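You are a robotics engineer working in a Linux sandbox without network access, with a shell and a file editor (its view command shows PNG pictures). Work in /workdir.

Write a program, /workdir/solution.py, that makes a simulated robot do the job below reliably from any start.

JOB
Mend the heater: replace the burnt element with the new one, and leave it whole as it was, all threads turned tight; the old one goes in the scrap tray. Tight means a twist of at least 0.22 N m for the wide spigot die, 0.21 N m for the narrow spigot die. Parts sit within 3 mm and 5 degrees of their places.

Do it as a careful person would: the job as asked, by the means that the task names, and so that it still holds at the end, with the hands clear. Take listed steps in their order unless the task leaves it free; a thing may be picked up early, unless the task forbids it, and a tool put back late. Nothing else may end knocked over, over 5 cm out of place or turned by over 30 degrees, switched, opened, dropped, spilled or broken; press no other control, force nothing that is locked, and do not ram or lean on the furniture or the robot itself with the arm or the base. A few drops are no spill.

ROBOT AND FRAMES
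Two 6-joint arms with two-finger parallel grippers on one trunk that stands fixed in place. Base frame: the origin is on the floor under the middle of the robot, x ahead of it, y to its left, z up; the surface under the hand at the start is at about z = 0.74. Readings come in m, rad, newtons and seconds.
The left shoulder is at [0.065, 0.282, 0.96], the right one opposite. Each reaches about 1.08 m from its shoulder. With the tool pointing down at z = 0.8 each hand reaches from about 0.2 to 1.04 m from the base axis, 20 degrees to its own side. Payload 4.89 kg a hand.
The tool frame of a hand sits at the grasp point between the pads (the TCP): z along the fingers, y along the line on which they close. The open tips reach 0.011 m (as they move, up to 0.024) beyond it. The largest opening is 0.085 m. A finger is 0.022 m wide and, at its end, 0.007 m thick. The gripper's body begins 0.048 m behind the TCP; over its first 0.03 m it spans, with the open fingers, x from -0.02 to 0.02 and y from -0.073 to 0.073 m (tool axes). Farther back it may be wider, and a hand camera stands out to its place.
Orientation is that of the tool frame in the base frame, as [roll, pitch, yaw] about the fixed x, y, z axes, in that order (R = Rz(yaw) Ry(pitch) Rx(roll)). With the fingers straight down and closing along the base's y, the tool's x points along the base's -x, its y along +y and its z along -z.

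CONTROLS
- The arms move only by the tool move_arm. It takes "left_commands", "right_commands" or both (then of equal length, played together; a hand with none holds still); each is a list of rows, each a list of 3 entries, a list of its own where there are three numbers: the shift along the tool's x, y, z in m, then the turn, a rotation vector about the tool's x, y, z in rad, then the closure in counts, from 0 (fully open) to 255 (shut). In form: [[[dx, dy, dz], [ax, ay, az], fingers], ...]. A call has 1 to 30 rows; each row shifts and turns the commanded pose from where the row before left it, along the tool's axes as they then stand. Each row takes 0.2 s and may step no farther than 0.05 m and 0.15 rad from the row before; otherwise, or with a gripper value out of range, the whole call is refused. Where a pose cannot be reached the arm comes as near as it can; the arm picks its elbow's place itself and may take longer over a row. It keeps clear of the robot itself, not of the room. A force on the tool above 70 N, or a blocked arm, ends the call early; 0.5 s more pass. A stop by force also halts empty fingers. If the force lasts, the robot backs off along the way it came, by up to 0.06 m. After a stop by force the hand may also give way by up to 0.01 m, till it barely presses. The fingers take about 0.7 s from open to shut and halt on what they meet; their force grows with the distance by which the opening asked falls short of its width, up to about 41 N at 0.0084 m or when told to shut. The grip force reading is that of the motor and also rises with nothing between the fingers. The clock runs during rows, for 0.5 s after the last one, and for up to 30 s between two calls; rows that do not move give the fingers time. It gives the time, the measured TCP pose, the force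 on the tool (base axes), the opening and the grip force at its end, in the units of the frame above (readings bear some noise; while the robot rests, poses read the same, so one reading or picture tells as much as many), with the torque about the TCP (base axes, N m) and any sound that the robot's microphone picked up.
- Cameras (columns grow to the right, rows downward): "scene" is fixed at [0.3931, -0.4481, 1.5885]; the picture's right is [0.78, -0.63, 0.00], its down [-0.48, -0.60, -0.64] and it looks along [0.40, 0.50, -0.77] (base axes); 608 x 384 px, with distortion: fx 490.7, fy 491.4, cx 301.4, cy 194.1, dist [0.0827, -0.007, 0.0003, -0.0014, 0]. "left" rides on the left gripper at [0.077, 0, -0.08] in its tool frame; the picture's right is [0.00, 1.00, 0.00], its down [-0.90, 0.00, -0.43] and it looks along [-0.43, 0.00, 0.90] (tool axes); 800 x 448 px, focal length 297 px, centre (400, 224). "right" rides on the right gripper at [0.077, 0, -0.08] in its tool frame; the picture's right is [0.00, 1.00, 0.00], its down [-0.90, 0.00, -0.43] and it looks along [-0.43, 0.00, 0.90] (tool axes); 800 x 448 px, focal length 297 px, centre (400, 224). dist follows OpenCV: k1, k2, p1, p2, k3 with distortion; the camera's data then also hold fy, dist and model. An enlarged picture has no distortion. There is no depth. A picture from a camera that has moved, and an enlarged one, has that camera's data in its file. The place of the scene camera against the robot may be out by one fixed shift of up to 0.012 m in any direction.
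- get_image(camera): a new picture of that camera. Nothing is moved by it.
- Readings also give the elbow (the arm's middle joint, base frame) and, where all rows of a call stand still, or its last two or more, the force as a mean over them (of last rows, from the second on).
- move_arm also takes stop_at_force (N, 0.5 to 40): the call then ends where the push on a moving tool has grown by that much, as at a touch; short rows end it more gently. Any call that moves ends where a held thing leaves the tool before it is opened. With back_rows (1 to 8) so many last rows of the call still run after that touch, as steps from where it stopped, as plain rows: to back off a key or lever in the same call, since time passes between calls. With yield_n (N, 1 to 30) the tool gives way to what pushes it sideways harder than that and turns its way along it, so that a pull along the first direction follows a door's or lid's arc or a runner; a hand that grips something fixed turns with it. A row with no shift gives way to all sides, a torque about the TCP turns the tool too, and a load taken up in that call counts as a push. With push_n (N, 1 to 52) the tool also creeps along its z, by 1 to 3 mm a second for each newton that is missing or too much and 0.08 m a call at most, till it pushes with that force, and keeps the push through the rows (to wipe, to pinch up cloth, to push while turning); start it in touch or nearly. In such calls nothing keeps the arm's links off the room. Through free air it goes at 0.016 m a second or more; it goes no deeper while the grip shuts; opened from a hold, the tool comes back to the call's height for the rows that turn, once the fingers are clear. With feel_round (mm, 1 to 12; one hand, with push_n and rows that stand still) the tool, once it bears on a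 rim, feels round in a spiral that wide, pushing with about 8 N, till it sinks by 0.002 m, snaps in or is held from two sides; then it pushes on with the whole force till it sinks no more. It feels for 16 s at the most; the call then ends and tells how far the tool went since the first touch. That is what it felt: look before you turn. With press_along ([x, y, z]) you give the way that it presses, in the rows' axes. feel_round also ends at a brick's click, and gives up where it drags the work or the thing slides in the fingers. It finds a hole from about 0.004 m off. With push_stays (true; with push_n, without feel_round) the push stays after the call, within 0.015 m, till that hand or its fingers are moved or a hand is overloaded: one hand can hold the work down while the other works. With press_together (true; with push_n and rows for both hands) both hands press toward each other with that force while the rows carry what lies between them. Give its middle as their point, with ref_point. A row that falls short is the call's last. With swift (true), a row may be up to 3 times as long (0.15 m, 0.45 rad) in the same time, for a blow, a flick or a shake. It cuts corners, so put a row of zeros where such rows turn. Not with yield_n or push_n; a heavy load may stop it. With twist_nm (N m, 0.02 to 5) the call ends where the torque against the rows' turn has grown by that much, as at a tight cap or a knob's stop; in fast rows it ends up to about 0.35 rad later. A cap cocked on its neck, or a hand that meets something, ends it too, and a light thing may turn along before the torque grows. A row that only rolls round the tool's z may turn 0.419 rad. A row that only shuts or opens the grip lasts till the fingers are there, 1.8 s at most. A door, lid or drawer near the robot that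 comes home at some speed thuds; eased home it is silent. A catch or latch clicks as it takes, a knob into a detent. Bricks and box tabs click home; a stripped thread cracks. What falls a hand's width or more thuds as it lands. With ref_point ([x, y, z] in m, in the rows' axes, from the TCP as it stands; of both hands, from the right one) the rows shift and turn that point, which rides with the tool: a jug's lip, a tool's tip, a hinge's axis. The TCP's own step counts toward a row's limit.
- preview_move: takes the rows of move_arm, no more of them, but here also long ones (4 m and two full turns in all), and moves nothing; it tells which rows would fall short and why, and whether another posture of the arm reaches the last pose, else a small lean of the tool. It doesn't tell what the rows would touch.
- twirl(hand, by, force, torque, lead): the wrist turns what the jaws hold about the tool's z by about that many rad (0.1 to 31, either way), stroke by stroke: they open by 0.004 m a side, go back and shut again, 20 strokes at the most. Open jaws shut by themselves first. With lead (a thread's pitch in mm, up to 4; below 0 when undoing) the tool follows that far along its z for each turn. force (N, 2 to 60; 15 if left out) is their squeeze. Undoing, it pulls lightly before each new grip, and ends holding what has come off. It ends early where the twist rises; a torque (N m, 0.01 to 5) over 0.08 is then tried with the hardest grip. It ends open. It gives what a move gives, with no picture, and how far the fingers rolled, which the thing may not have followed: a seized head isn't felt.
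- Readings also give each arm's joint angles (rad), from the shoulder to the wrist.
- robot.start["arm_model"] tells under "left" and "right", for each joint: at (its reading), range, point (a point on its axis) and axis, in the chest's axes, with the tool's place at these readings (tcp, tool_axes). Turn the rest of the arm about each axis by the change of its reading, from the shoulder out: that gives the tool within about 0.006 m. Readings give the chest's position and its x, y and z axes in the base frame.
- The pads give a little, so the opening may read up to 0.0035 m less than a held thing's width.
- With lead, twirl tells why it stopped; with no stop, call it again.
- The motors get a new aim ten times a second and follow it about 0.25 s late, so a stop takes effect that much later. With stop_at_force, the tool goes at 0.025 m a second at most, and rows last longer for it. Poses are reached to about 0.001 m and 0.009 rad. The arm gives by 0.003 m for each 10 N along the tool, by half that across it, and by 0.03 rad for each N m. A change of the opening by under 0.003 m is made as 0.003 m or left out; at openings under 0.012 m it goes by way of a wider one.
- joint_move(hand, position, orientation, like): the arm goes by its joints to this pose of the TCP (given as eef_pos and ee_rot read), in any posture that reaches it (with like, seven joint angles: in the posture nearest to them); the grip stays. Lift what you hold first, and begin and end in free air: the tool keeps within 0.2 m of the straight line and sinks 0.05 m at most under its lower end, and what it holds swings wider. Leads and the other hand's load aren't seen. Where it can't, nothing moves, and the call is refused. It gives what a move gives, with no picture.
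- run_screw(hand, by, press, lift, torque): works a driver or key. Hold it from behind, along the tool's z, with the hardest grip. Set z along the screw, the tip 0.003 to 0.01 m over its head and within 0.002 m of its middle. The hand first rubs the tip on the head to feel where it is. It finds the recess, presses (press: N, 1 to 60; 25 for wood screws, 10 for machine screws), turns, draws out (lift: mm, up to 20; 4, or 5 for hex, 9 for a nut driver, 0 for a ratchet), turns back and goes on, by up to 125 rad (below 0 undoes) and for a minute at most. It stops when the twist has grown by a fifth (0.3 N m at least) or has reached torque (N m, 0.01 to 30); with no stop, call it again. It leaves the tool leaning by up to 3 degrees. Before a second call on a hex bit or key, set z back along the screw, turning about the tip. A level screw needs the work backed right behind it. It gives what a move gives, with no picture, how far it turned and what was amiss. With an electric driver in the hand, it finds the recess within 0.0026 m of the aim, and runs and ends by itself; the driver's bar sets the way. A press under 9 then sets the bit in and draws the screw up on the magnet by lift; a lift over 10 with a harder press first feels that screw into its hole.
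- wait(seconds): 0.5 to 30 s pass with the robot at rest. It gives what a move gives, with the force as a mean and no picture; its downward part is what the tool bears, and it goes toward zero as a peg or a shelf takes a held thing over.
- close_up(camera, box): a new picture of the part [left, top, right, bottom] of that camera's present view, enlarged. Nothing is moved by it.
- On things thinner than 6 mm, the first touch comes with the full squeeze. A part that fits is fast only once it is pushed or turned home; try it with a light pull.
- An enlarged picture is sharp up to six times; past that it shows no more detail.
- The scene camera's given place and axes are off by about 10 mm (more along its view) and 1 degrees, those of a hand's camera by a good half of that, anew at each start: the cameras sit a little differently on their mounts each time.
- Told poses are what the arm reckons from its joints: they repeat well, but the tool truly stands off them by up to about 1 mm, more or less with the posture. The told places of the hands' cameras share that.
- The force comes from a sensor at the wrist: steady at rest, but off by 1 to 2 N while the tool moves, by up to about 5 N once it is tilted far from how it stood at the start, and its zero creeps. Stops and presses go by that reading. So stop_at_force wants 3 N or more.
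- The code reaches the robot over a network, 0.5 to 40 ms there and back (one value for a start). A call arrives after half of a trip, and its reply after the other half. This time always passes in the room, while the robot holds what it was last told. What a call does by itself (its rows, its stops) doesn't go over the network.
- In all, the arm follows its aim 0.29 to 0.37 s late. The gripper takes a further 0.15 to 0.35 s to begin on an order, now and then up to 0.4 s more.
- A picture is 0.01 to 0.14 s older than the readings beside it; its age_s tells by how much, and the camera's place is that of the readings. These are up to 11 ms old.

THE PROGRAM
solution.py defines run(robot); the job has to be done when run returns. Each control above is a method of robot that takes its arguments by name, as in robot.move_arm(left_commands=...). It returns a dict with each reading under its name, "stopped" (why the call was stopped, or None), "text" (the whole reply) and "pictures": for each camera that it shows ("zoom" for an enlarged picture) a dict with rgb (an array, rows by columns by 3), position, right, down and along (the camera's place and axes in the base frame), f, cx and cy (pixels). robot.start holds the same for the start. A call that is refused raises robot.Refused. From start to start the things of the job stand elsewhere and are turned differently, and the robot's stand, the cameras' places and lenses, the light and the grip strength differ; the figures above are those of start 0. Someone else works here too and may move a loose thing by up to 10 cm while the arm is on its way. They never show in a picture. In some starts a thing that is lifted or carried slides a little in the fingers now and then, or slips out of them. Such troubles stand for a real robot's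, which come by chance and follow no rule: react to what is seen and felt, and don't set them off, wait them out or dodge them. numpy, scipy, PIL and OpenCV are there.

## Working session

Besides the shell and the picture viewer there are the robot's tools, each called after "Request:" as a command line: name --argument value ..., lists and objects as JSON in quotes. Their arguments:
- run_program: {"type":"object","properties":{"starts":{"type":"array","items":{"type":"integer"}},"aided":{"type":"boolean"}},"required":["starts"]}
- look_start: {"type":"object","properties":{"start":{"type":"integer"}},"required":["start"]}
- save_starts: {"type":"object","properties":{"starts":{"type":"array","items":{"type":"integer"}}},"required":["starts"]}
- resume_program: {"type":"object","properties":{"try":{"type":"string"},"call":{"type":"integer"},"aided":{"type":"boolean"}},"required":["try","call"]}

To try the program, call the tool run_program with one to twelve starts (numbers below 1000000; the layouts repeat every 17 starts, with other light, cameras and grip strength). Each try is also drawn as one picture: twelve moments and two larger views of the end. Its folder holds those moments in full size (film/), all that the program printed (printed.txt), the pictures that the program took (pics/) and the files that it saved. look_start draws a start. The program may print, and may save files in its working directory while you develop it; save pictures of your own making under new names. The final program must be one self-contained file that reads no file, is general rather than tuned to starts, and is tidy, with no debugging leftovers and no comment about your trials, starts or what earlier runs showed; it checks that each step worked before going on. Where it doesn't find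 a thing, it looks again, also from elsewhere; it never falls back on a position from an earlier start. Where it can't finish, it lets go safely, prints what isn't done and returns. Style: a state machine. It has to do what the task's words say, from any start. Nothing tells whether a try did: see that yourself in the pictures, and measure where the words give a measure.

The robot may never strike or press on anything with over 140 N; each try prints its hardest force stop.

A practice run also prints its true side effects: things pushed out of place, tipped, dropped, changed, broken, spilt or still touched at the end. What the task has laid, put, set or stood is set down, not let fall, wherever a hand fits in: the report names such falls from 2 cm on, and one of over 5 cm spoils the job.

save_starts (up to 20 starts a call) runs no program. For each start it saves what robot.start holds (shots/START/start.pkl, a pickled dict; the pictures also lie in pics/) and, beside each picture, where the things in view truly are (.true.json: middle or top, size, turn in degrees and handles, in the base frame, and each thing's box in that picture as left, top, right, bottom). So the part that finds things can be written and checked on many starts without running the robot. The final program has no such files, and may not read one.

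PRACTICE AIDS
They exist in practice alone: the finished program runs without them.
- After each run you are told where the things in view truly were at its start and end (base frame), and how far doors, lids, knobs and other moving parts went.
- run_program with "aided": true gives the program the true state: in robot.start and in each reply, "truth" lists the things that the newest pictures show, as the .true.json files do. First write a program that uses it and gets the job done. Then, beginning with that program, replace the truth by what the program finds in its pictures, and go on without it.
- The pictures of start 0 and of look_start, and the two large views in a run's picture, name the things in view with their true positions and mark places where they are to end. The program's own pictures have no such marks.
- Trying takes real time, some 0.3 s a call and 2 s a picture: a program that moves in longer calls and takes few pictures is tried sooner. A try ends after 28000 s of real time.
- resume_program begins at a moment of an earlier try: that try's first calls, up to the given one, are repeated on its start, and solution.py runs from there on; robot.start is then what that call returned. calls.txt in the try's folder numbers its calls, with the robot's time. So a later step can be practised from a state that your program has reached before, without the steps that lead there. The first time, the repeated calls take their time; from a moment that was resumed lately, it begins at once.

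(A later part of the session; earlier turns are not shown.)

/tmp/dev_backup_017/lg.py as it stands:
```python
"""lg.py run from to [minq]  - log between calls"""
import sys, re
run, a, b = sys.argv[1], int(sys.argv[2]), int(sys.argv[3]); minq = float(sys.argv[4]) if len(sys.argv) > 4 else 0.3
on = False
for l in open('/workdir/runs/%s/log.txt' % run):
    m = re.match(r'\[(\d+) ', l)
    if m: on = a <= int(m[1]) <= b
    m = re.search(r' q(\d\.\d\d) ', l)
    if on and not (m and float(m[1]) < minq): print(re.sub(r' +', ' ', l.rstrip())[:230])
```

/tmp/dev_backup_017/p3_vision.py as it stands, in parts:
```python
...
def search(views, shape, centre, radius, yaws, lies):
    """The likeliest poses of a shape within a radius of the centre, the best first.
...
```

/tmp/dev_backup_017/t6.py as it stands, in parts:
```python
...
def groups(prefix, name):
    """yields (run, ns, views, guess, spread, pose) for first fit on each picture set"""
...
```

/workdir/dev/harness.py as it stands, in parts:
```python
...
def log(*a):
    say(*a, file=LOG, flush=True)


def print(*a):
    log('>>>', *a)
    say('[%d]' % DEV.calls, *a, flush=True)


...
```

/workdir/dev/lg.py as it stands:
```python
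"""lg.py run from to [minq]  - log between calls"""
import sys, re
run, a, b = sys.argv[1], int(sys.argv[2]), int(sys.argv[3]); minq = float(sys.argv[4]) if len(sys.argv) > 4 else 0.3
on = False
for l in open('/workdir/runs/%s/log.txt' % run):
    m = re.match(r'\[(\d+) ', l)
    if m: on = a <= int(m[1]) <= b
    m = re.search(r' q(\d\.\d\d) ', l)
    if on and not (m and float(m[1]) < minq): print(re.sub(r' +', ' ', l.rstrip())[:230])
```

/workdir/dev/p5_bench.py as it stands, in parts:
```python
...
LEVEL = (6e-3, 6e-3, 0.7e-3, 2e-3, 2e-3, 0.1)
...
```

```bash
cd /workdir && python3 dev/lg.py 019_start202 628 770 0.5 | grep -v "RECOVER\|CHOOSE\|PLAN" | head -70; echo ======; python3 dev/lg.py 019_start205 300 350 0.45 | grep -v "RECOVER\|CHOOSE" | head -40; echo ======; python3 dev/lg.py 019_start208 236 306 0.35 | head -50
```

```text
[630 t1026 r2364] SEAT heat shield HEATER right
 CHAOS drop heat shield at row 6 of 10
>>> SEAT: the heat shield has slipped out of the fingers
[634 t1033 r2372] TAKE_STOCK heat shield HEATER right
 truth perforated heat shield [0.575, -0.083, 0.761] -77.0 180 [0.75, 0.772]
 fit p145 heat shield ASKEW q0.92 s1.00 (574.2 -82.0 774.2 | 178.9 1.1 103.7) d=[ -1.2 1.1 -1.6 -18.5 -19.7 23.3] col=[205 224 222]
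 fit p146,147 heat shield ASKEW q0.75 s1.00 (574.1 -82.4 773.4 | -179.8 -0.1 103.5) d=[-0.3 -0.2 0.8 22.6 21.3 2.4] col=[115 131 125]
[641 t1041 r2384] AIM heat shield MAT right
 fit p148,149 heat shield ASKEW q0.79 s0.97 (574.3 -82.3 773.4 | -179.7 -0.3 103.7) d=[ 0. 0.2 0. 1.2 3.7 -3.8] col=[127 147 148]
>>> AIM: the heat shield cannot be taken as planned
[649 t1053 r2395] TAKE_STOCK heat shield MAT right
[649 t1053 r2399] MAKE_ROOM heat shield MAT right
[649 t1053 r2399] PUSH heat shield MAT right
[655 t1073 r2428] TAKE_STOCK heat shield MAT right
 truth perforated heat shield [0.56, -0.074, 0.761] -83.0 180 [0.75, 0.772]
 fit p150 heat shield ASKEW q0.50 s1.00 (542.6 -68.4 778.2 | -179.7 81.5 -82.8) d=[ -2.3 -2.2 -3.6 -44.8 148.8 -4.2] col=[235 237 237]
 fit p150 heat shield ASKEW q0.84 s1.00 (559.4 -73.4 774.1 | 179.3 0.1 97.2) d=[ 0.4 -3.4 -1.5 -11.7 -1.7 5.9] col=[189 210 214]
 fit p151,152 heat shield ASKEW q0.75 s1.00 (559.5 -73.4 773.3 | -179.6 0.0 97.4) d=[ 0. 0.1 0.8 18.8 1.3 -3.8] col=[109 125 120]
[662 t1080 r2447] AIM heat shield MAT left
 fit p153,154 heat shield ASKEW q0.71 s0.97 (559.5 -73.2 771.6 | 179.4 0.6 97.7) d=[ 0.2 0.1 1.7 -18.5 -10.2 -5.1] col=[121 143 145]
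>>> AIM: the heat shield cannot be taken as planned
[671 t1105 r2469] TAKE_STOCK heat shield MAT left
[671 t1105 r2476] AIM heat shield MAT right
 fit p155,156 heat shield ASKEW q0.79 s0.97 (559.5 -73.5 773.4 | -179.7 -0.2 97.5) d=[-0.3 -0.1 -1.9 15.7 14.7 3.5] col=[139 161 158]
[677 t1122 r2492] TAKE heat shield MAT right
 fit p157 heat shield BETWEEN_PADS q0.75 s1.00 (559.1 -73.3 773.0 | -179.8 -0.3 97.5) d=[ 0.2 -0.4 0.5 -0.5 0.3 0.1] col=[59 69 69]
 fit p157 heat shield ASKEW q0.90 s1.00 (558.4 -73.5 773.6 | -178.8 -0.1 97.4) d=[ 0.1 -1.1 -0.2 16.4 -1.9 0.5] col=[54 65 67]
>>> TAKE: the fingers have not got the heat shield
[690 t1140 r2515] TAKE_STOCK heat shield MAT right
[690 t1140 r2527] AIM heat shield MAT left
 fit p158,159 heat shield ASKEW q0.69 s0.96 (559.5 -73.3 771.7 | 179.1 -0.7 97.1) d=[ 0.2 0. 1.8 -20.2 7.5 5.9] col=[143 163 165]
>>> AIM: the heat shield cannot be taken as planned
[699 t1166 r2550] TAKE_STOCK heat shield MAT left
[699 t1166 r2560] AIM heat shield MAT left
 fit p160,161 heat shield ASKEW q0.74 s0.96 (559.4 -73.5 772.8 | -180.0 0.0 97.2) d=[ -0.1 -0. -1.1 15.9 -12.3 -1.9] col=[169 190 191]
[704 t1184 r2576] TAKE heat shield MAT left
 fit p162 heat shield BETWEEN_PADS q0.77 s1.00 (559.4 -73.6 772.4 | -180.0 0.0 97.2) d=[-0.1 -0.1 0.3 0.1 0.4 1.1] col=[64 77 76]
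 fit p162 heat shield ASKEW q0.67 s1.00 (559.6 -73.6 772.3 | 180.0 0.2 96.9) d=[-0.2 0.1 0.5 -0.6 -2.8 5.3] col=[64 78 77]
>>> TAKE: the fingers have not got the heat shield
[717 t1201 r2599] TAKE_STOCK heat shield MAT left
[717 t1201 r2611] AIM heat shield MAT left
 fit p163,164 heat shield ASKEW q0.78 s0.96 (559.3 -73.2 773.0 | -180.0 -0.1 97.2) d=[ 0.3 -0.1 -0.3 -0. 2.4 0.8] col=[144 164 164]
[722 t1218 r2625] TAKE heat shield MAT left
 fit p165 heat shield BETWEEN_PADS q0.75 s1.00 (559.5 -73.3 772.4 | -180.0 -0.1 97.2) d=[-0.1 0.2 0.6 0.7 -0.1 0.5] col=[75 89 88]
 fit p165 heat shield ASKEW q0.61 s1.00 (559.9 -73.3 772.2 | 180.0 0.1 96.9) d=[-0.2 0.6 0.8 -0.5 -4.2 5.7] col=[75 87 86]
>>> TAKE: the fingers have not got the heat shield
[735 t1235 r2648] TAKE_STOCK heat shield MAT left
[735 t1235 r2664] AIM heat shield MAT left
 fit p166,167 heat shield ASKEW q0.72 s0.96 (559.6 -73.2 771.5 | 179.1 0.3 97.7) d=[ -0.1 0.3 1.5 -15.7 -6.8 -8.1] col=[134 156 157]
>>> AIM: the heat shield cannot be taken as planned
[743 t1264 r2688] TAKE_STOCK heat shield MAT left
[743 t1264 r2700] AIM heat shield MAT right
 fit p168,169 heat shield ASKEW q0.79 s0.97 (560.2 -73.5 773.5 | -177.7 -0.1 97.6) d=[-0.4 0.6 -1.9 56.1 7.7 0.4] col=[127 145 145]
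[749 t1286 r2720] TAKE heat shield MAT right
 fit p170 heat shield BETWEEN_PADS q0.84 s1.00 (558.8 -73.7 773.5 | -177.8 -0.1 97.6) d=[ 0. -1.4 0.1 -2.9 -0.1 0.3] col=[58 69 69]
>>> TAKE: the fingers have not got the heat shield
[762 t1303 r2743] TAKE_STOCK heat shield MAT right
[762 t1303 r2749] AIM heat shield MAT right
>>> AIM: the right hand cannot get a view
[766 t1315 r2758] TAKE_STOCK heat shield MAT right
[766 t1315 r2767] AIM heat shield MAT right
>>> AIM: the right hand cannot get a view
exit too many troubles
>>> done: calls 767 sim 1324.3 real 2774
======
[301 t476 r858] LIFT burnt element TRAY right
 free? 0.8
 truth burnt element [0.684, 0.048, 0.83] -90.0 0 [0.818, 0.842]
 fit p55 burnt element IN_GRIP q0.83 s0.54 (684.5 -27.1 820.5 | 0.0 0.0 90.6) d=[ 0.7 0.4 -0.2 0.4 0.1 2.7] col=[93 75 58]
[304 t478 r865] SET_DOWN burnt element TRAY right
 CHAOS drop burnt element at row 2 of 16
>>> SET_DOWN: the burnt element has slipped out of the fingers
[308 t485 r875] TAKE_STOCK burnt element TRAY right
 truth perforated heat shield [0.58, -0.035, 0.761] -90.0 0 [0.75, 0.772]
 truth burnt element [0.569, -0.023, 0.783] -10.0 0 [0.771, 0.795]
 truth grooved plate half [0.684, 0.042, 0.797] -89.0 0 [0.78, 0.814]
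 fit p56 burnt element ASKEW q0.45 s0.61 (647.8 -38.2 775.5 | -178.0 -0.6 169.5) d=[-0.8 -0.2 -3.4 34.7 11.5 16.7] col=[140 116 89]
 fit p56 burnt element LEVEL q0.45 s0.66 (648.4 -38.8 750.1 | 0.0 -0.0 169.7) d=[-1.1 -2.8 0. 0. -0. 28.7] col=[149 124 96]
 fit p56 burnt element ASKEW q0.77 s0.65 (645.5 -38.2 763.7 | 0.7 0.1 169.4) d=[ 1.9 -2.8 13.6 12.1 1.2 23.8] col=[147 122 96]
 fit p57,58 burnt element ASKEW q0.89 s1.00 (643.5 -37.2 772.2 | 0.1 0.4 169.6) d=[ 2.2 -0.5 8.5 -9.7 5.9 1.8] col=[153 129 101]
[315 t495 r891] PLAN burnt element TRAY right
[315 t495 r902] MAKE_ROOM burnt element TRAY right
[315 t495 r904] AIM heat shield MAT right
 fit p59,60 heat shield LEVEL q0.86 s0.55 (580.0 -35.0 750.3 | 0.0 0.0 90.3) d=[-0.4 0.4 0.2 0. 0.1 7. ] col=[ 99 112 116]
[320 t507 r915] TAKE heat shield MAT right
 fit p61 heat shield BETWEEN_PADS q0.92 s0.62 (580.1 -34.8 750.1 | 0.0 0.0 90.3) d=[ 0.2 -0.2 -0.2 0.2 0.4 -0.8] col=[202 225 239]
>>> TAKE: the fingers have met something on their way to the heat shield
[329 t518 r932] TAKE_STOCK heat shield MAT right
[329 t518 r932] PLAN heat shield MAT right
[329 t518 r933] AIM heat shield MAT right
 fit p62,63 heat shield LEVEL q0.86 s0.54 (579.9 -34.7 749.9 | 0.0 0.0 90.4) d=[ 0.3 0.1 -0.2 0.2 0. 0.6] col=[ 95 109 112]
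>>> AIM: the heat shield cannot be taken as planned
[337 t527 r942] TAKE_STOCK heat shield MAT right
[337 t527 r943] PLAN heat shield MAT right
[337 t527 r946] AIM heat shield MAT right
 fit p64,65 heat shield LEVEL q0.85 s0.54 (579.9 -34.8 750.0 | 0.0 0.0 90.3) d=[-0.1 0. -0.1 0. 0.1 -0.8] col=[ 99 112 115]
[342 t532 r952] TAKE heat shield MAT right
 fit p66 heat shield BETWEEN_PADS q0.93 s0.65 (579.9 -34.6 749.9 | -0.0 0.0 90.3) d=[ 0.3 -0. -0.1 -0.3 0.1 -0. ] col=[222 244 254]
>>> TAKE: the fingers have met something on their way to the heat shield
======
[237 t388 r762] SET_DOWN flat plate MAT left
 CHAOS drop flat plate at row 5 of 15
>>> SET_DOWN: the flat plate has slipped out of the fingers
[240 t395 r771] RECOVER flat plate MAT left
[241 t396 r773] TAKE_STOCK flat plate MAT left
 truth flat plate half [0.675, 0.138, 0.755] -105.0 180 [0.75, 0.76]
 truth wide spigot die [0.609, 0.093, 0.765] -172.0 0 [0.75, 0.78]
 truth narrow spigot die [0.634, 0.189, 0.765] -169.0 0 [0.75, 0.78]
 truth burnt element [0.734, 0.048, 0.796] -90.0 0 [0.784, 0.808]
 truth grooved plate half [0.734, 0.042, 0.797] -90.0 0 [0.78, 0.814]
 fit p37 flat plate LEVEL q0.74 s0.69 (668.7 115.7 749.1 | -0.0 0.0 75.2) d=[ 0.2 -0.7 -0.3 -0. 0. -15.9] col=[237 238 235]
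 fit p37 flat plate ASKEW q0.76 s0.69 (669.2 115.4 747.8 | -1.3 -0.5 75.3) d=[ -0. -1.2 -1.6 -23.3 -8.3 -13.2] col=[237 238 236]
 fit p38 flat plate LEVEL q0.82 s0.76 (668.6 115.4 749.2 | -0.0 0.0 75.2) d=[ 1.8 -0.1 -0.2 -0. 0.1 -15.1] col=[247 241 233]
 fit p38 flat plate ASKEW q0.42 s0.61 (706.7 35.8 749.9 | 0.2 2.0 86.7) d=[-3.3 -0.8 0.5 4.3 34.3 -8.8] col=[113 104 100]
 fit p41 flat plate LEVEL q0.82 s0.69 (669.2 115.5 749.1 | 0.0 -0.0 75.3) d=[ 1.6 1.2 -0.3 0. -0.2 -14.4] col=[201 204 200]
 fit p37,38,41 flat plate LEVEL q0.78 s0.71 (668.8 115.5 749.0 | -0.0 -0.0 75.1) d=[ 1.9 -0.3 -0.4 -0. -0.1 -16.5] col=[198 200 194]
 fit p37,38,41 flat plate ASKEW q0.79 s0.71 (668.8 115.4 748.6 | -0.2 -0.3 75.2) d=[ 1.9 -0.3 -0.8 -4.3 -4.5 -16.1] col=[197 200 194]
 fit p37,38,41 flat plate LEVEL q0.46 s0.73 (668.7 115.6 752.4 | -0.0 0.0 75.2) d=[ 0.2 -0.2 -1. -0.1 0.1 48.6] col=[205 208 204]
 fit p37,38,41 flat plate ASKEW q0.80 s0.71 (668.8 115.5 748.7 | -0.2 -0.2 75.1) d=[ 0.6 -0.3 -3.7 -7.1 -136.4 48.1] col=[197 200 194]
 fit p37,38,41 flat plate ASKEW q0.78 s0.71 (668.7 115.5 748.8 | 0.7 -0.1 75.2) d=[ -0.4 -5.3 -6.4 -299.8 -137. 6.1] col=[201 203 197]
 fit p37,38,41 flat plate ASKEW q0.79 s0.71 (668.9 115.4 748.6 | -1.3 -0.2 75.1) d=[ 1.6 3.2 -7. 292.9 -132.1 -39.1] col=[197 200 194]
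 fit p37,38,41 flat plate ASKEW q0.78 s0.71 (668.7 115.5 748.8 | 0.7 -0.2 75.2) d=[ -0. -5.1 -7.4 -301.7 -6.8 -15.1] col=[201 203 197]
 fit p37,38,41 flat plate ASKEW q0.79 s0.71 (668.9 115.4 748.6 | -1.2 -0.3 75.1) d=[ -0.1 3.6 -8.1 292.4 -1.9 -17. ] col=[197 200 194]
 fit p37,38,41 flat plate ASKEW q0.80 s0.71 (669.1 115.3 748.3 | -2.7 -0.2 75.1) d=[ -0.6 7.2 -2.6 581.7 2. -17.5] col=[197 201 195]
 fit p37,38,41 flat plate ASKEW q0.77 s0.71 (668.8 115.5 748.7 | -0.2 -0.4 75.2) d=[ -3.9 -1.3 -7.1 -4.4 126.9 -15.6] col=[197 200 194]
 fit p37,38,41 flat plate ASKEW q0.78 s0.71 (668.8 115.5 748.8 | -0.1 -0.1 75.1) d=[ 3.5 -3.6 -16. -13.3 -267.8 87. ] col=[197 200 194]
 fit p37,38,41 flat plate ASKEW q0.80 s0.71 (669.1 115.3 748.4 | -2.7 -0.1 75.1) d=[ 1.7 11.5 -8.5 582.3 -123.1 -61.7] col=[197 201 195]
 fit p37,38,41 flat plate ASKEW q0.40 s0.70 (666.2 116.1 748.9 | 25.2 -0.8 74.6) d=[ 0.4 -6.3 -2.6 -187.8 -24.6 -14.5] col=[205 208 204]
 fit p37,38,41 flat plate ASKEW q0.65 s0.70 (668.1 115.7 750.4 | 6.0 0.0 75.2) d=[ 0.1 -10.3 -7.2 -520.9 -130.6 33.6] col=[207 210 205]
 fit p37,38,41 flat plate ASKEW q0.80 s0.71 (668.9 115.4 748.7 | -1.2 -0.0 75.1) d=[ 7.8 6.3 -17.1 289.3 -268. -23.6] col=[197 200 194]
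 fit p37,38,41 flat plate ASKEW q0.78 s0.71 (668.8 115.5 748.9 | -0.1 -0.1 75.1) d=[ 8.3 -3.5 -24.9 -4.2 -267.7 21.3] col=[198 200 194]
 fit p37,38,41 flat plate ASKEW q0.79 s0.71 (669.1 115.4 748.5 | -2.6 -0.4 75.1) d=[ -5. 10.4 -7.7 581.6 127.1 26.7] col=[197 201 195]
 fit p37,38,41 flat plate ASKEW q0.77 s0.71 (668.7 115.5 748.9 | 0.8 -0.4 75.2) d=[ -6.8 -8.3 -12.6 -300.1 126.2 -17.6] col=[201 203 197]
 fit p37,38,41 flat plate ASKEW q0.50 s0.69 (667.6 115.8 752.5 | 8.6 1.2 75.1) d=[ 5.9 -13. -14.2 -466.7 -253.4 35.1] col=[204 207 202]
 fit p37,38,41 flat plate ASKEW q0.77 s0.71 (668.9 115.5 748.7 | -1.2 -0.5 75.2) d=[ -7.3 4.3 -9.6 286.1 262.1 -0. ] col=[197 200 194]
 fit p45 flat plate LEVEL q0.44 s0.54 (951.5 -97.0 749.4 | 0.0 -0.0 91.8) d=[-0.4 -1.9 0. 0. -0. 15.2] col=[217 213 205]
 fit p45 flat plate ASKEW q0.41 s0.55 (952.7 -96.8 752.2 | 7.3 -1.8 94.6) d=[ -0.2 -3.1 2.8 127.9 -26.9 66.6] col=[222 220 212]
 fit p46,47 flat plate ASKEW q0.66 s0.19 (959.7 -93.3 741.4 | -1.8 0.4 93.7) d=[ 3.5 -8.3 -8. -32.2 7.2 33.8] col=None
 fit p48 flat plate LEVEL q0.49 s0.37 (1058.2 -121.4 749.4 | 0.0 -0.0 -176.1) d=[ 1.5 -7.1 0. 0. -0. 2.8] col=None
 fit p48 flat plate ASKEW q0.48 s0.38 (1057.1 -122.2 750.6 | 0.5 -0.1 -176.1) d=[ 2.6 -6.4 1.2 8.6 -1.6 3.6] col=None
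 fit p50 flat plate LEVEL q0.67 s0.66 (668.1 114.7 749.5 | -0.0 0.0 75.2) d=[ 0. 1. 0.1 -0.1 0.2 -15.2] col=[204 206 203]
 fit p50 flat plate ASKEW q0.77 s0.66 (667.1 114.3 751.5 | -0.2 1.5 74.6) d=[ -0.6 1.8 2.1 -2.5 26.5 -25.3] col=[204 207 203]
 fit p50 flat plate LEVEL q0.35 s0.35 (771.9 -24.3 749.4 | 0.0 -0.0 98.5) d=[ 1.5 -1.1 0. 0. -0. 2.6] col=[176 178 171]
 fit p51 flat plate LEVEL q0.75 s0.66 (668.2 114.6 749.4 | 0.0 -0.0 75.2) d=[ 2.4 -0.7 0. 0. -0. -14.6] col=[211 209 203]
 fit p51 flat plate ASKEW q0.69 s0.65 (667.8 113.2 750.5 | -0.0 1.9 75.0) d=[ 0.9 -0.5 1.1 0.2 33.2 -18.4] col=[211 210 204]
 fit p51 flat plate ASKEW q0.49 s0.72 (741.9 -5.6 752.1 | 6.6 1.7 89.9) d=[ 0.6 -1.5 2.7 114.8 28.5 -19.6] col=[198 200 196]
 fit p51 flat plate ASKEW q0.38 s0.47 (759.4 -5.8 746.9 | 3.6 1.7 89.7) d=[ 2.4 2.9 -2.5 63.7 29.7 -22.2] col=[195 197 193]
 fit p54 flat plate LEVEL q0.94 s0.56 (669.1 115.6 749.4 | -0.0 -0.0 75.2) d=[ 1.1 0.2 0. -0.1 -0. -15.5] col=[239 233 227]
 fit p54 flat plate LEVEL q0.49 s0.52 (686.4 178.7 749.4 | -0.0 -0.0 -105.7) d=[-0.1 0.7 -0. -0. -0. 1.2] col=[241 234 228]
 fit p54 flat plate ASKEW q0.49 s0.52 (686.3 178.7 749.3 | -0.6 -0.2 -105.8) d=[ -0. 0.6 -0.1 -10.5 -4. -0.3] col=[241 234 228]Exception ignored on flushing sys.stdout:
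BrokenPipeError: [Errno 32] Broken pipe
```

```bash
cd /workdir && cat dev/showfit.py; cd dev && python3 showfit.py 019_start207 /tmp/a.png 2 0.9 35 36 39 40
```

```text
"""showfit.py run out.png ncols scale n[:k] ...   (k-th fit of picture n; default best)"""
from lib import *
run, out, nc, sc = sys.argv[1], sys.argv[2], int(sys.argv[3]), float(sys.argv[4])
ims = []
for a in sys.argv[5:]:
    n, _, k = a.partition(':'); fs = runfits(run, int(n))
    if not fs: v = runview(run, int(n)); ims.append(overlay(v, [], sc)); continue
    f = fs[int(k)] if k else max(fs, key=lambda f: f['q'])
    v = runview(run, int(n), f); im = overlay(v, [(shape_of(f), f['pose'])], sc)
    cv2.putText(im, '%s %s q%.2f' % (a, f['name'], f['q']), (4, 16), 0, 0.5, (0, 255, 255), 1); ims.append(im)
tile(ims, nc, out)
```

View /tmp/a.png

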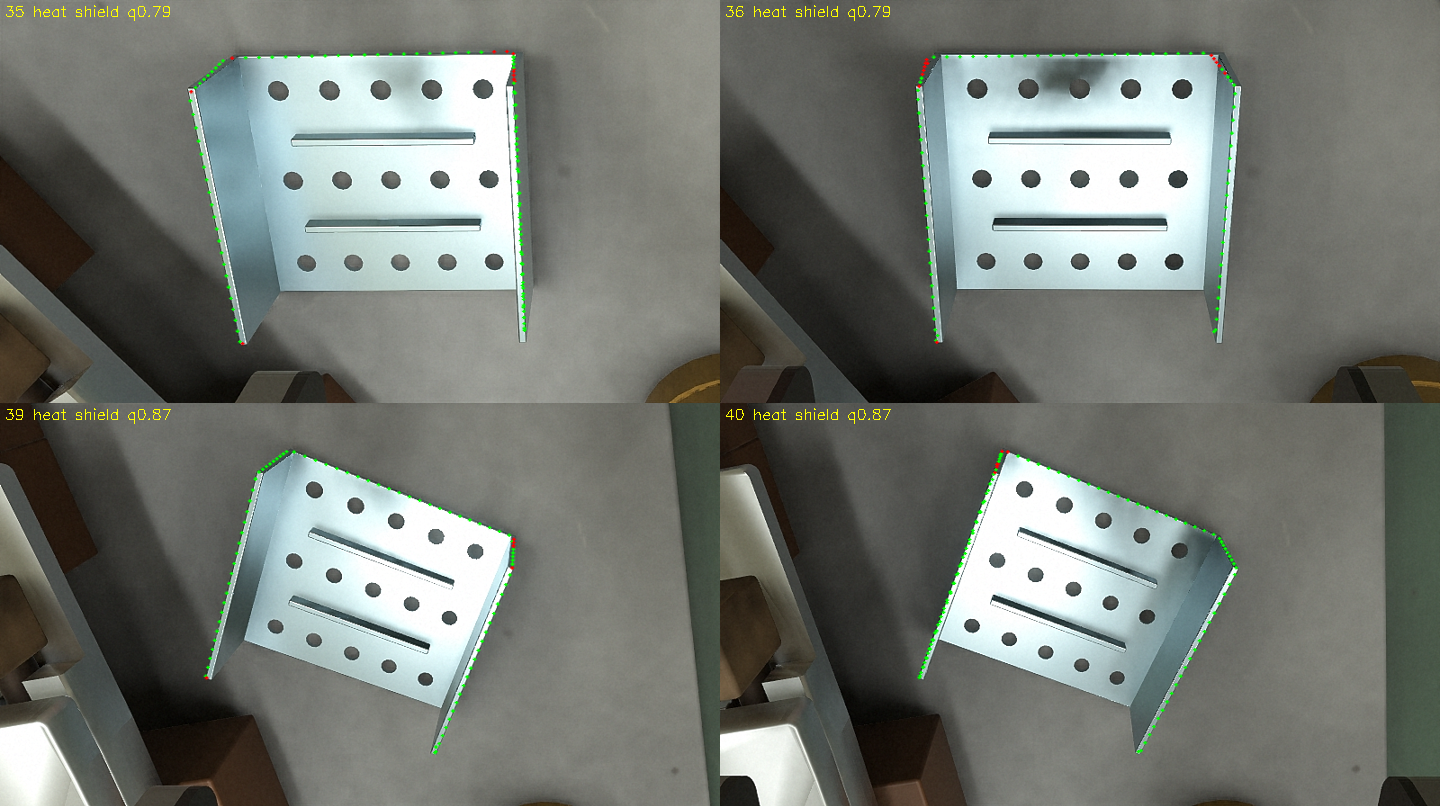

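```bash
cd /workdir/dev && python3 lg.py 019_start208 241 241 0.0 | grep "p39\|p42" | head; python3 showfit.py 019_start208 /tmp/a.png 2 0.9 38 39 40 41 33 34
```

```text
 fit p39,40 flat plate LEVEL q0.05 s0.86 (701.1 39.1 749.2 | -0.0 0.0 79.7) d=[ 3. 5.7 -0.2 -0.1 0.1 -122.9] col=[69 70 68]
 fit p39,40 flat plate ASKEW q0.08 s0.85 (701.7 38.9 752.6 | -3.8 3.6 79.8) d=[ 2.7 5.1 2.7 -64.7 31.6 -119.8] col=[62 62 62]
 fit p42 flat plate LEVEL q0.10 s0.72 (924.9 -136.4 749.5 | 0.0 -0.0 -92.1) d=[ -4.4 3.2 0.1 0. -0. -19.7] col=[71 94 82]
 fit p42 flat plate ASKEW q0.17 s0.76 (923.2 -143.4 749.7 | -2.6 -0.2 -92.2) d=[ 2.6 1.6 0.3 -45.5 -3.8 -22.3] col=[66 90 79]
 fit p42 flat plate LEVEL q0.27 s0.74 (726.5 24.3 749.4 | -0.0 -0.0 -85.7) d=[-1.1 -1.7 -0. -0. -0. 26. ] col=[168 173 177]
 fit p42 flat plate ASKEW q0.28 s0.74 (727.3 23.1 749.2 | 0.0 -1.4 -86.4) d=[ 0.1 -0.9 -0.2 0.6 -24.4 14.5] col=[234 237 241]
 fit p42 flat plate LEVEL q0.28 s0.93 (848.9 -298.9 749.4 | -0.0 -0.0 -178.0) d=[ -0.7 0.7 -0. -0.1 -0. -30.3] col=[108 113 116]
 fit p42 flat plate ASKEW q0.28 s0.95 (848.3 -298.8 749.6 | -2.5 0.7 -177.7) d=[ -0.2 0.6 0.2 -44.1 12.8 -24.3] col=[108 114 116]
 fit p42 flat plate LEVEL q0.13 s0.55 (924.9 -159.5 749.4 | -0.0 -0.0 92.0) d=[ 2.9 -0.2 0. -0. -0. -45.2] col=[66 88 78]
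 fit p42 flat plate ASKEW q0.10 s0.56 (924.9 -159.6 750.1 | -1.1 -1.0 92.9) d=[ 2.8 -0.1 0.7 -19. -16.7 -30.4] col=[68 88 77]
```

View /tmp/a.png

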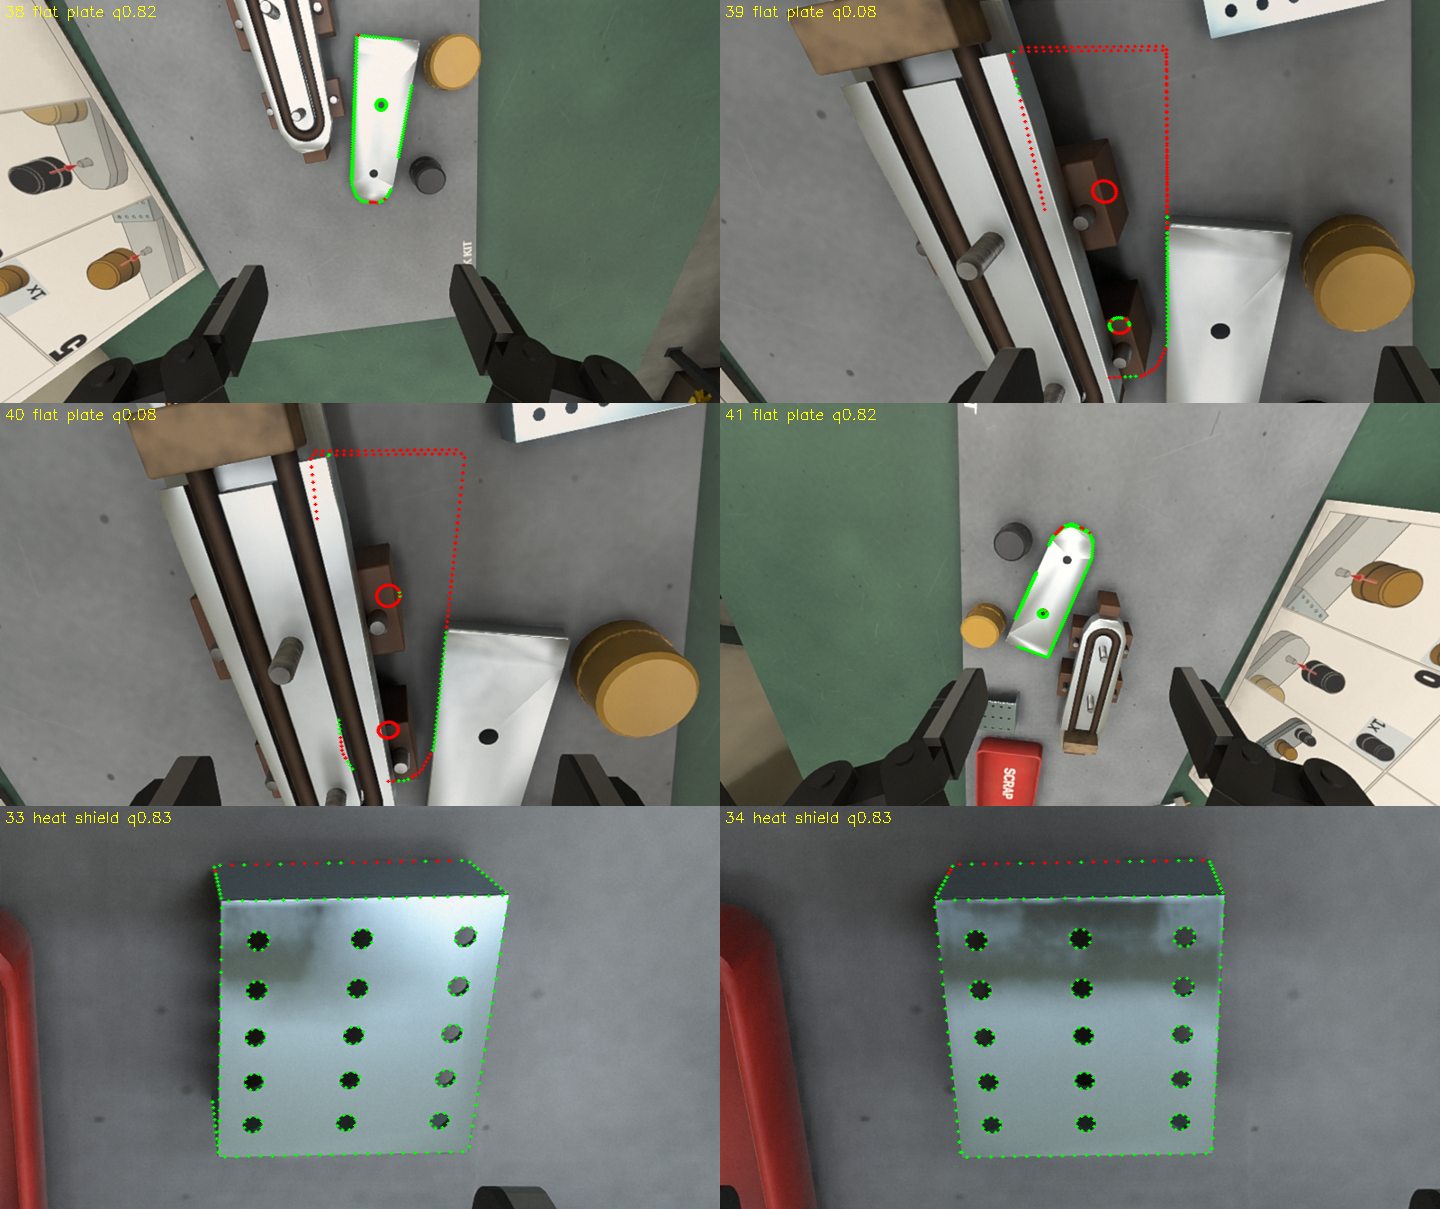

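```bash
cd /workdir/dev && grep "fit p.*flat plate" ../runs/019_start205/log.txt | head -8 | cut -c1-150; grep "truth flat" ../runs/019_start209/log.txt ../runs/019_start210/log.txt ../runs/019_start206/log.txt ../runs/017*/log.txt ../runs/014*/log.txt ../runs/016*/log.txt | awk '{ if ($(NF-2) > 10) print }' | cut -c1-150 | head -20; python3 - <<'EOF'
import cv2, numpy as np, re
ns = [re.search(r'fit p(\d+),(\d+) flat plate +LEVEL', l) for l in open('/workdir/runs/019_start205/log.txt')]
a, b = [m for m in ns if m][0].groups()
ims = [cv2.imread('/workdir/runs/019_start205/v/%03d.png' % int(n)) for n in (a, b)] + [cv2.imread('/workdir/runs/019_start208/v/%03d.png' % n) for n in (39, 40)]
print([i.shape for i in ims])
cv2.imwrite('/tmp/a.png', np.vstack([np.hstack(ims[:2]), np.hstack(ims[2:])]))
EOF
```

```text
      fit p48 flat plate    IN_GRIP    q0.82 s0.88 (685.2 40.8 820.9 | -0.2 -0.2 90.4) d=[-0.2 -0.1  0.1 -0.4  0.8  0.3] col=[125 124 117]
      fit p49 flat plate    IN_GRIP    q0.73 s0.89 (577.0 279.0 785.8 | 0.2 0.0 90.5) d=[-0.2 -0.3 -0.1 -0.7 -0.1  1.8] col=[145 148 148]
      fit p49 flat plate    SLID       q0.73 s0.89 (577.0 278.9 785.8 | -0.3 0.1 90.5) d=[-0.2 -0.3 -0.2 -9.9  0.3  1.8] col=[145 148 148]
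      fit p50,51 flat plate    LEVEL      q0.85 s0.96 (577.0 279.2 749.9 | -0.0 -0.0 90.5) d=[ 0.  -0.1 -0.2 -0.1 -0.4 -0.8] col=[196 200 205]
../runs/017_start7/log.txt:      truth flat plate half [0.62, 0.207, 0.778] -91.0 19 [0.748, 0.808]
[(448, 800, 3), (448, 800, 3), (448, 800, 3), (448, 800, 3)]grep: ../runs/014*/log.txt: No such file or directory
```

View /tmp/a.png

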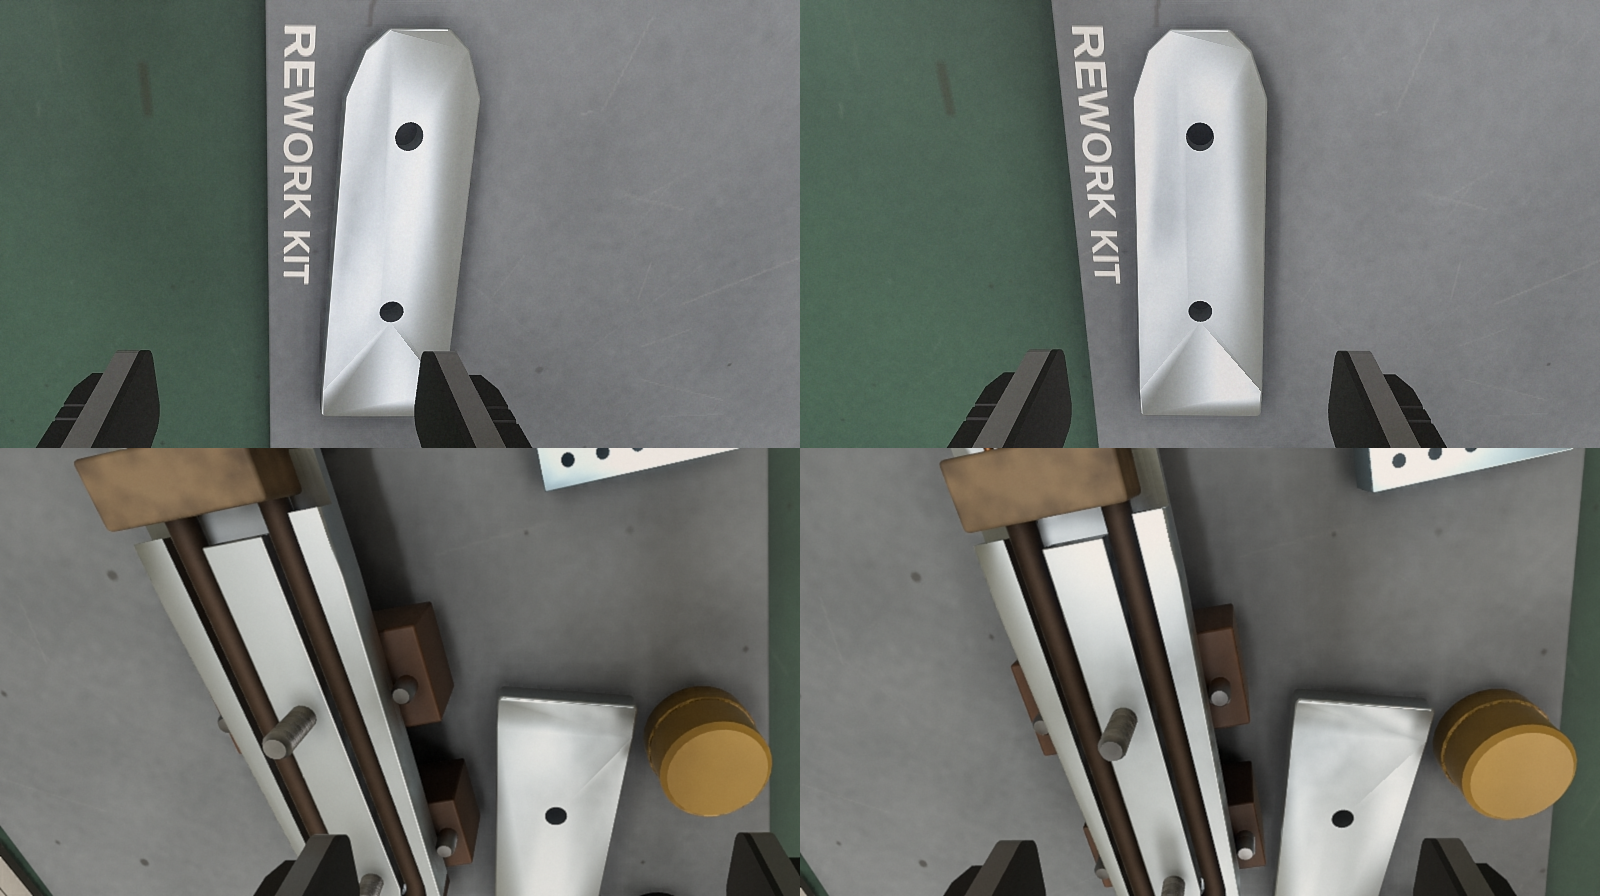

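```bash
cd /workdir && python3 dev/lg.py 019_start211 185 258 0.3 | grep -v "CHOOSE\|PLAN" | head -60; echo =====; python3 dev/lg.py 019_start202 285 356 0.4 | grep -v "CHOOSE\|PLAN" | head -50
```

```text
[187 t303 r543] UNCLIP heat shield MAT right
 pull [ 0.6842 -0.0279 0.8152] [ 4.5 1.3 -3.3] 0.056
 pull [ 0.6842 -0.0279 0.8152] [ 5.7 2.1 -7.7] 0.056
 !! call 201 heard: pop
 pull [ 0.6835 -0.0278 0.8217] [ 1.9 0.8 -0.3] 0.056 heard: pop
 pull [ 0.6836 -0.0279 0.8225] [ 2.8 0.2 -1.3] 0.056
[204 t330 r672] LIFT heat shield MAT right
 free? 1.2
 truth flat plate half [0.684, 0.064, 0.799] -90.0 0 [0.794, 0.804]
 truth perforated heat shield [0.685, -0.027, 0.801] -87.0 2 [0.789, 0.813]
 truth burnt element [0.684, 0.048, 0.796] -90.0 0 [0.784, 0.808]
 truth grooved plate half [0.684, 0.042, 0.797] -90.0 0 [0.78, 0.814]
 fit p31 heat shield SLID q0.39 s0.90 (684.5 -25.8 805.0 | 0.1 -6.7 90.3) d=[ 9.2 0.5 -8. 2.1 -116.3 -6.1] col=[252 254 254]
 fit p31 heat shield SLID q0.39 s0.88 (684.2 -19.1 811.5 | 0.4 -25.9 90.4) d=[ 4.2 0.6 -3.6 3.4 -152.8 -3.6] col=[241 253 253]
>>> LIFT: the heat shield cannot be made out in the fingers
[207 t332 r680] RECOVER heat shield MAT right
 !! call 209 stopped in row 1 (right hand): the held thing left the tool; the commanded pose is now the measured one
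[209 t335 r685] TAKE_STOCK heat shield MAT right
 truth perforated heat shield [0.685, -0.027, 0.8] -88.0 0 [0.788, 0.811]
 fit p32 heat shield ASKEW q0.45 s0.74 (696.2 -29.3 775.8 | -89.7 82.0 -87.9) d=[ 0.1 -3.7 -0.8 -30.7 -2.9 -139.1] col=[205 231 227]
 fit p32 heat shield ASKEW q0.47 s0.71 (692.1 -27.6 780.2 | 89.0 1.6 91.0) d=[ 2. 2.4 1. -16.8 16.8 -27.9] col=[203 233 228]
 fit p33,34 heat shield ASKEW q0.39 s0.81 (691.5 -27.2 782.3 | 86.3 0.7 91.0) d=[ 0.3 2.1 -0.6 -48.1 0. 15.5] col=[119 137 122]
 fit p35 heat shield ASKEW q0.40 s0.95 (872.3 -113.0 776.7 | 15.2 86.3 105.0) d=[ -0.8 -0.7 2.4 -70.4 -61. 18.9] col=[187 186 164]
 fit p35 heat shield ASKEW q0.33 s0.99 (622.7 132.6 775.3 | -43.1 85.2 -34.1) d=[ 0.6 0.2 1.6 -156.9 -64.9 -51.8] col=[157 165 157]
 fit p35 heat shield ASKEW q0.50 s0.73 (691.9 -21.3 776.1 | 97.9 87.0 100.2) d=[ -0.2 2.3 -3.1 -39.9 8.3 51.7] col=[255 255 255]
 fit p36 heat shield ASKEW q0.47 s0.56 (683.3 -31.7 780.9 | -89.7 -0.0 -179.7) d=[ 1.4 -3.1 -0.2 6. -5.9 -0.7] col=[213 244 246]
 fit p36 heat shield ASKEW q0.47 s0.56 (683.3 -31.7 780.9 | 89.7 0.0 0.3) d=[-1.4 3.1 -0.2 -5.9 5.8 -0.6] col=[213 244 246]
 fit p36 heat shield ASKEW q0.38 s1.00 (867.9 56.8 774.9 | -141.4 89.0 -146.3) d=[ 1. 0.4 0.9 85.9 14.2 -10.4] col=[232 236 217]
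 fit p37,38 heat shield ASKEW q0.41 s0.71 (684.7 -29.7 786.9 | -86.0 4.5 -177.1) d=[ -1.4 -6.1 -2. 62.4 -40.8 81.7] col=[107 123 114]
 fit p32,35,36 heat shield ASKEW q0.79 s0.99 (684.7 -26.9 788.6 | 0.4 -0.6 91.7) d=[-1.3 2. -1.4 6.3 -9.5 29.2] col=[231 252 252]
 fit p39,40 heat shield ASKEW q0.84 s0.97 (684.7 -27.7 787.6 | 0.3 0.2 91.3) d=[-0.8 0. -1. -1.6 12.4 -5.9] col=[112 130 120]
[228 t380 r766] AIM heat shield MAT right
 fit p41 heater IN_FIXTURE q0.73 s1.00 (684.4 40.4 780.0 | -0.0 -0.0 90.5) d=[-0.1 -0.1 -0. -0. -0. -2.7] col=[254 253 253]
[231 t387 r776] TAKE heat shield MAT right
[240 t398 r793] UNCLIP heat shield MAT right
 pull [ 0.6844 -0.027 0.819 ] [ 3.5 0.6 -1.4] 0.056
 pull [ 0.6846 -0.0271 0.8212] [ 3.3 -0.1 -1.7] 0.056
 pull [ 0.6845 -0.0273 0.8229] [ 2.7 0.3 -1.9] 0.056
 pull [ 0.6845 -0.0275 0.8251] [ 3.3 0.3 -1.4] 0.056
[256 t422 r919] LIFT heat shield MAT right
 free? 0.8
 truth perforated heat shield [0.685, -0.028, 0.831] -89.0 1 [0.819, 0.843]
 truth narrow spigot die [0.624, 0.175, 0.765] -174.0 0 [0.75, 0.78]
 truth burnt element [0.685, 0.048, 0.796] -89.0 0 [0.784, 0.808]
 truth grooved plate half [0.685, 0.042, 0.797] -89.0 0 [0.78, 0.814]
 fit p42 heat shield IN_GRIP q0.84 s0.89 (684.8 -28.1 819.2 | -0.1 0.1 91.0) d=[-0.4 -0.2 -0.3 -1.1 2.5 8.2] col=[156 182 183]
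=====
[285 t434 r819] TAKE new element HEATER right
 fit p52 new element BETWEEN_PADS q0.69 s0.81 (716.8 -187.2 749.5 | 0.0 -0.0 -102.3) d=[-0.1 -0.4 -0.2 -0.1 -0.7 4. ] col=[170 162 141]
 fit p52 new element ASKEW q0.68 s0.81 (716.8 -187.1 748.7 | 0.0 -1.6 -102.3) d=[ -0.1 -0.4 -1. 0.4 -28. 4.8] col=[171 162 142]
 truth element [0.701, -0.263, 0.76] 77.0 0 [0.748, 0.772]
 fit p53 new element BETWEEN_PADS q0.66 s0.58 (717.2 -187.6 749.6 | 0.0 0.0 -102.5) d=[ 0.2 0.1 -0.1 0.1 0.1 -0.1] col=[138 132 116]
 fit p53 new element ASKEW q0.67 s0.58 (717.5 -186.8 748.1 | 0.4 -2.3 -102.5) d=[ -0.6 0.2 -1.6 6.9 -39.3 -0. ] col=[140 135 115]
[296 t446 r836] LIFT new element HEATER right
 free? 1.2
 truth element [0.701, -0.263, 0.796] 77.0 0 [0.784, 0.808]
 fit p54 new element IN_GRIP q0.55 s0.58 (717.0 -187.6 785.4 | 0.1 0.1 -102.3) d=[ 0.1 0.4 -0.1 0.7 -0.3 4.4] col=[126 120 104]
 fit p54 new element SLID q0.68 s0.59 (717.3 -186.7 783.7 | 0.2 -2.1 -102.4) d=[ -0.8 0.5 -1.8 3. -39.1 3.1] col=[126 121 103]
[300 t450 r845] SEAT new element HEATER right
 truth element [0.635, 0.0, 0.829] -89.0 3 [0.813, 0.845]
 fit p55 new element IN_GRIP q0.71 s0.59 (635.4 -76.8 820.2 | 0.2 0.1 90.8) d=[-0.3 -0.3 0.1 -0.6 0.4 -3.1] col=[160 154 135]
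 fit p55 new element SLID q0.74 s0.58 (635.5 -75.3 822.2 | 0.0 3.1 90.9) d=[ 1.2 -0.5 2.1 -3.3 51.7 -1.2] col=[157 149 132]
 seat 2.5447 [0.3 0.2 1.2]
 felt -3.0553 [ -6.947 3.1208 -36.7 ] [13. -7.7 7.3] the right tool went since the first touch: [-0.0028, -0.0053, -0.0006]
[309 t483 r934] VERIFY new element HEATER right
 truth element [0.633, -0.003, 0.796] -91.0 0 [0.784, 0.808]
 truth grooved plate half [0.634, -0.009, 0.797] -91.0 0 [0.78, 0.814]
 fit p56,57 new element ON_SEAT q0.80 s0.88 (631.7 -76.7 785.8 | -0.2 -0.4 89.4) d=[ -0.2 3.7 -0.3 -4.3 -7.7 -28.4] col=[253 245 219]
>>> VERIFY: the new element does not sit on its seat
[313 t486 r939] RECOVER new element HEATER right
[315 t489 r942] TAKE_STOCK new element HEATER right
 fit p58 new element ASKEW q0.40 s1.00 (641.9 -90.1 771.4 | -178.6 -1.2 88.4) d=[ -0.5 -2.2 0.7 24.2 20.7 -25.1] col=[180 174 155]
 fit p58 new element LEVEL q0.46 s1.00 (646.3 -74.2 750.1 | -0.0 -0.0 89.2) d=[ 1.5 -0. -0. -0.1 -0. 38.4] col=[114 115 109]
 fit p58 new element ASKEW q0.51 s1.00 (648.1 -74.9 747.2 | -6.2 -1.7 89.9) d=[ 0.9 -1.9 -2.9 -106.7 -32.1 48.9] col=[111 112 104]
 fit p61 new element ASKEW q0.45 s1.00 (633.9 -78.7 755.6 | -2.4 0.2 88.6) d=[ -2.9 -0.2 5.5 -42.5 3.5 -14.5] col=[255 255 252]
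 fit p61 new element ASKEW q0.48 s1.00 (630.8 -78.6 774.1 | -178.8 0.7 86.6) d=[ -3. -3.2 -2. 20.4 -12.2 8. ] col=[255 255 253]
 fit p61 new element ASKEW q0.40 s1.00 (620.3 -60.8 767.4 | 88.8 -1.7 90.8) d=[ 2.9 -2.5 0. -20.4 13.6 29.1] col=[255 255 253]
 fit p61 new element ASKEW q0.41 s1.00 (607.7 -94.8 770.1 | 91.0 1.3 92.5) d=[ -0.7 0.2 -0.2 17.3 -0.4 -23.4] col=[168 171 161]
 fit p61 new element ASKEW q0.41 s1.00 (624.2 80.9 771.5 | -91.8 -1.5 -93.7) d=[ -1.9 -1.6 -0.7 -31.4 -0.8 -25.4] col=[219 221 220]
 fit p64 new element ASKEW q0.50 s1.00 (635.8 -104.2 753.7 | 1.8 6.1 90.3) d=[ 1.6 -2.1 3.6 30.6 106.5 13.4] col=[255 249 231]
 fit p64 new element ASKEW q0.49 s1.00 (619.5 78.3 766.2 | -89.0 1.1 -91.1) d=[ 0.3 3.7 -3.5 18. -3.6 19.5] col=[236 236 229]
 fit p64 new element ASKEW q0.40 s1.00 (633.5 -84.3 776.3 | 179.2 0.6 89.2) d=[ -0.6 -2.3 -4.2 -14.4 -10.9 2.8] col=[120 117 99]
 fit p58,61,64 new element ASKEW q0.73 s1.00 (632.1 -76.4 785.7 | -0.8 -2.7 89.1) d=[ 0.5 -0.7 4.7 -13.3 67.7 5.4] col=[255 251 232]
 fit p65,66 new element ASKEW q0.69 s1.00 (631.4 -76.6 786.1 | 0.4 -1.1 88.9) d=[-0.2 0.7 0.4 20. 27.2 -3.7] col=[233 226 201]
[334 t545 r1267] AIM new element MAT right
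 fit p67,68 new element ASKEW q0.76 s0.86 (631.7 -76.4 786.0 | 0.0 -1.6 89.1) d=[ 0.2 -0.3 -0.1 -6.2 -7.9 3.3] col=[226 218 194]
[339 t550 r1273] TAKE new element MAT right
 fit p69 new element BETWEEN_PADS q0.76 s0.81 (631.5 -76.6 786.0 | 0.0 -1.5 89.3) d=[-0.1 0.2 0. 0.3 0.6 4.1] col=[163 155 138]
 fit p69 new element ASKEW q0.78 s0.81 (631.1 -77.0 786.1 | 1.3 -0.2 88.3) d=[ -0.6 0.5 0.1 22.2 23.1 -13.8] col=[162 156 137]
 fit p70 new element BETWEEN_PADS q0.75 s0.58 (631.4 -76.4 786.3 | 0.0 -1.5 89.1) d=[0. 0.3 0.3 0.1 0.7 1. ] col=[155 148 129]
 fit p70 new element ASKEW q0.75 s0.58 (632.4 -73.3 790.1 | -0.3 -1.7 89.2) d=[ 3.2 -0.7 4. -4.6 -3.2 1.9] col=[155 149 130]
[350 t561 r1289] LIFT new element MAT right
 free? 0.8
 truth element [0.633, -0.003, 0.829] -91.0 0 [0.817, 0.842]
 fit p71 new element IN_GRIP q0.69 s0.58 (631.2 -76.7 819.8 | -0.0 -1.4 89.0) d=[ 0.1 -0.1 -0. -0.3 0.8 -1.7] col=[174 168 148]
 fit p71 new element SLID q0.80 s0.60 (631.3 -77.9 819.2 | -0.1 0.4 89.0) d=[-1.1 -0.2 -0.6 -2.1 31.3 -2.5] col=[173 168 148]
[353 t564 r1297] SET_DOWN new element MAT right
```

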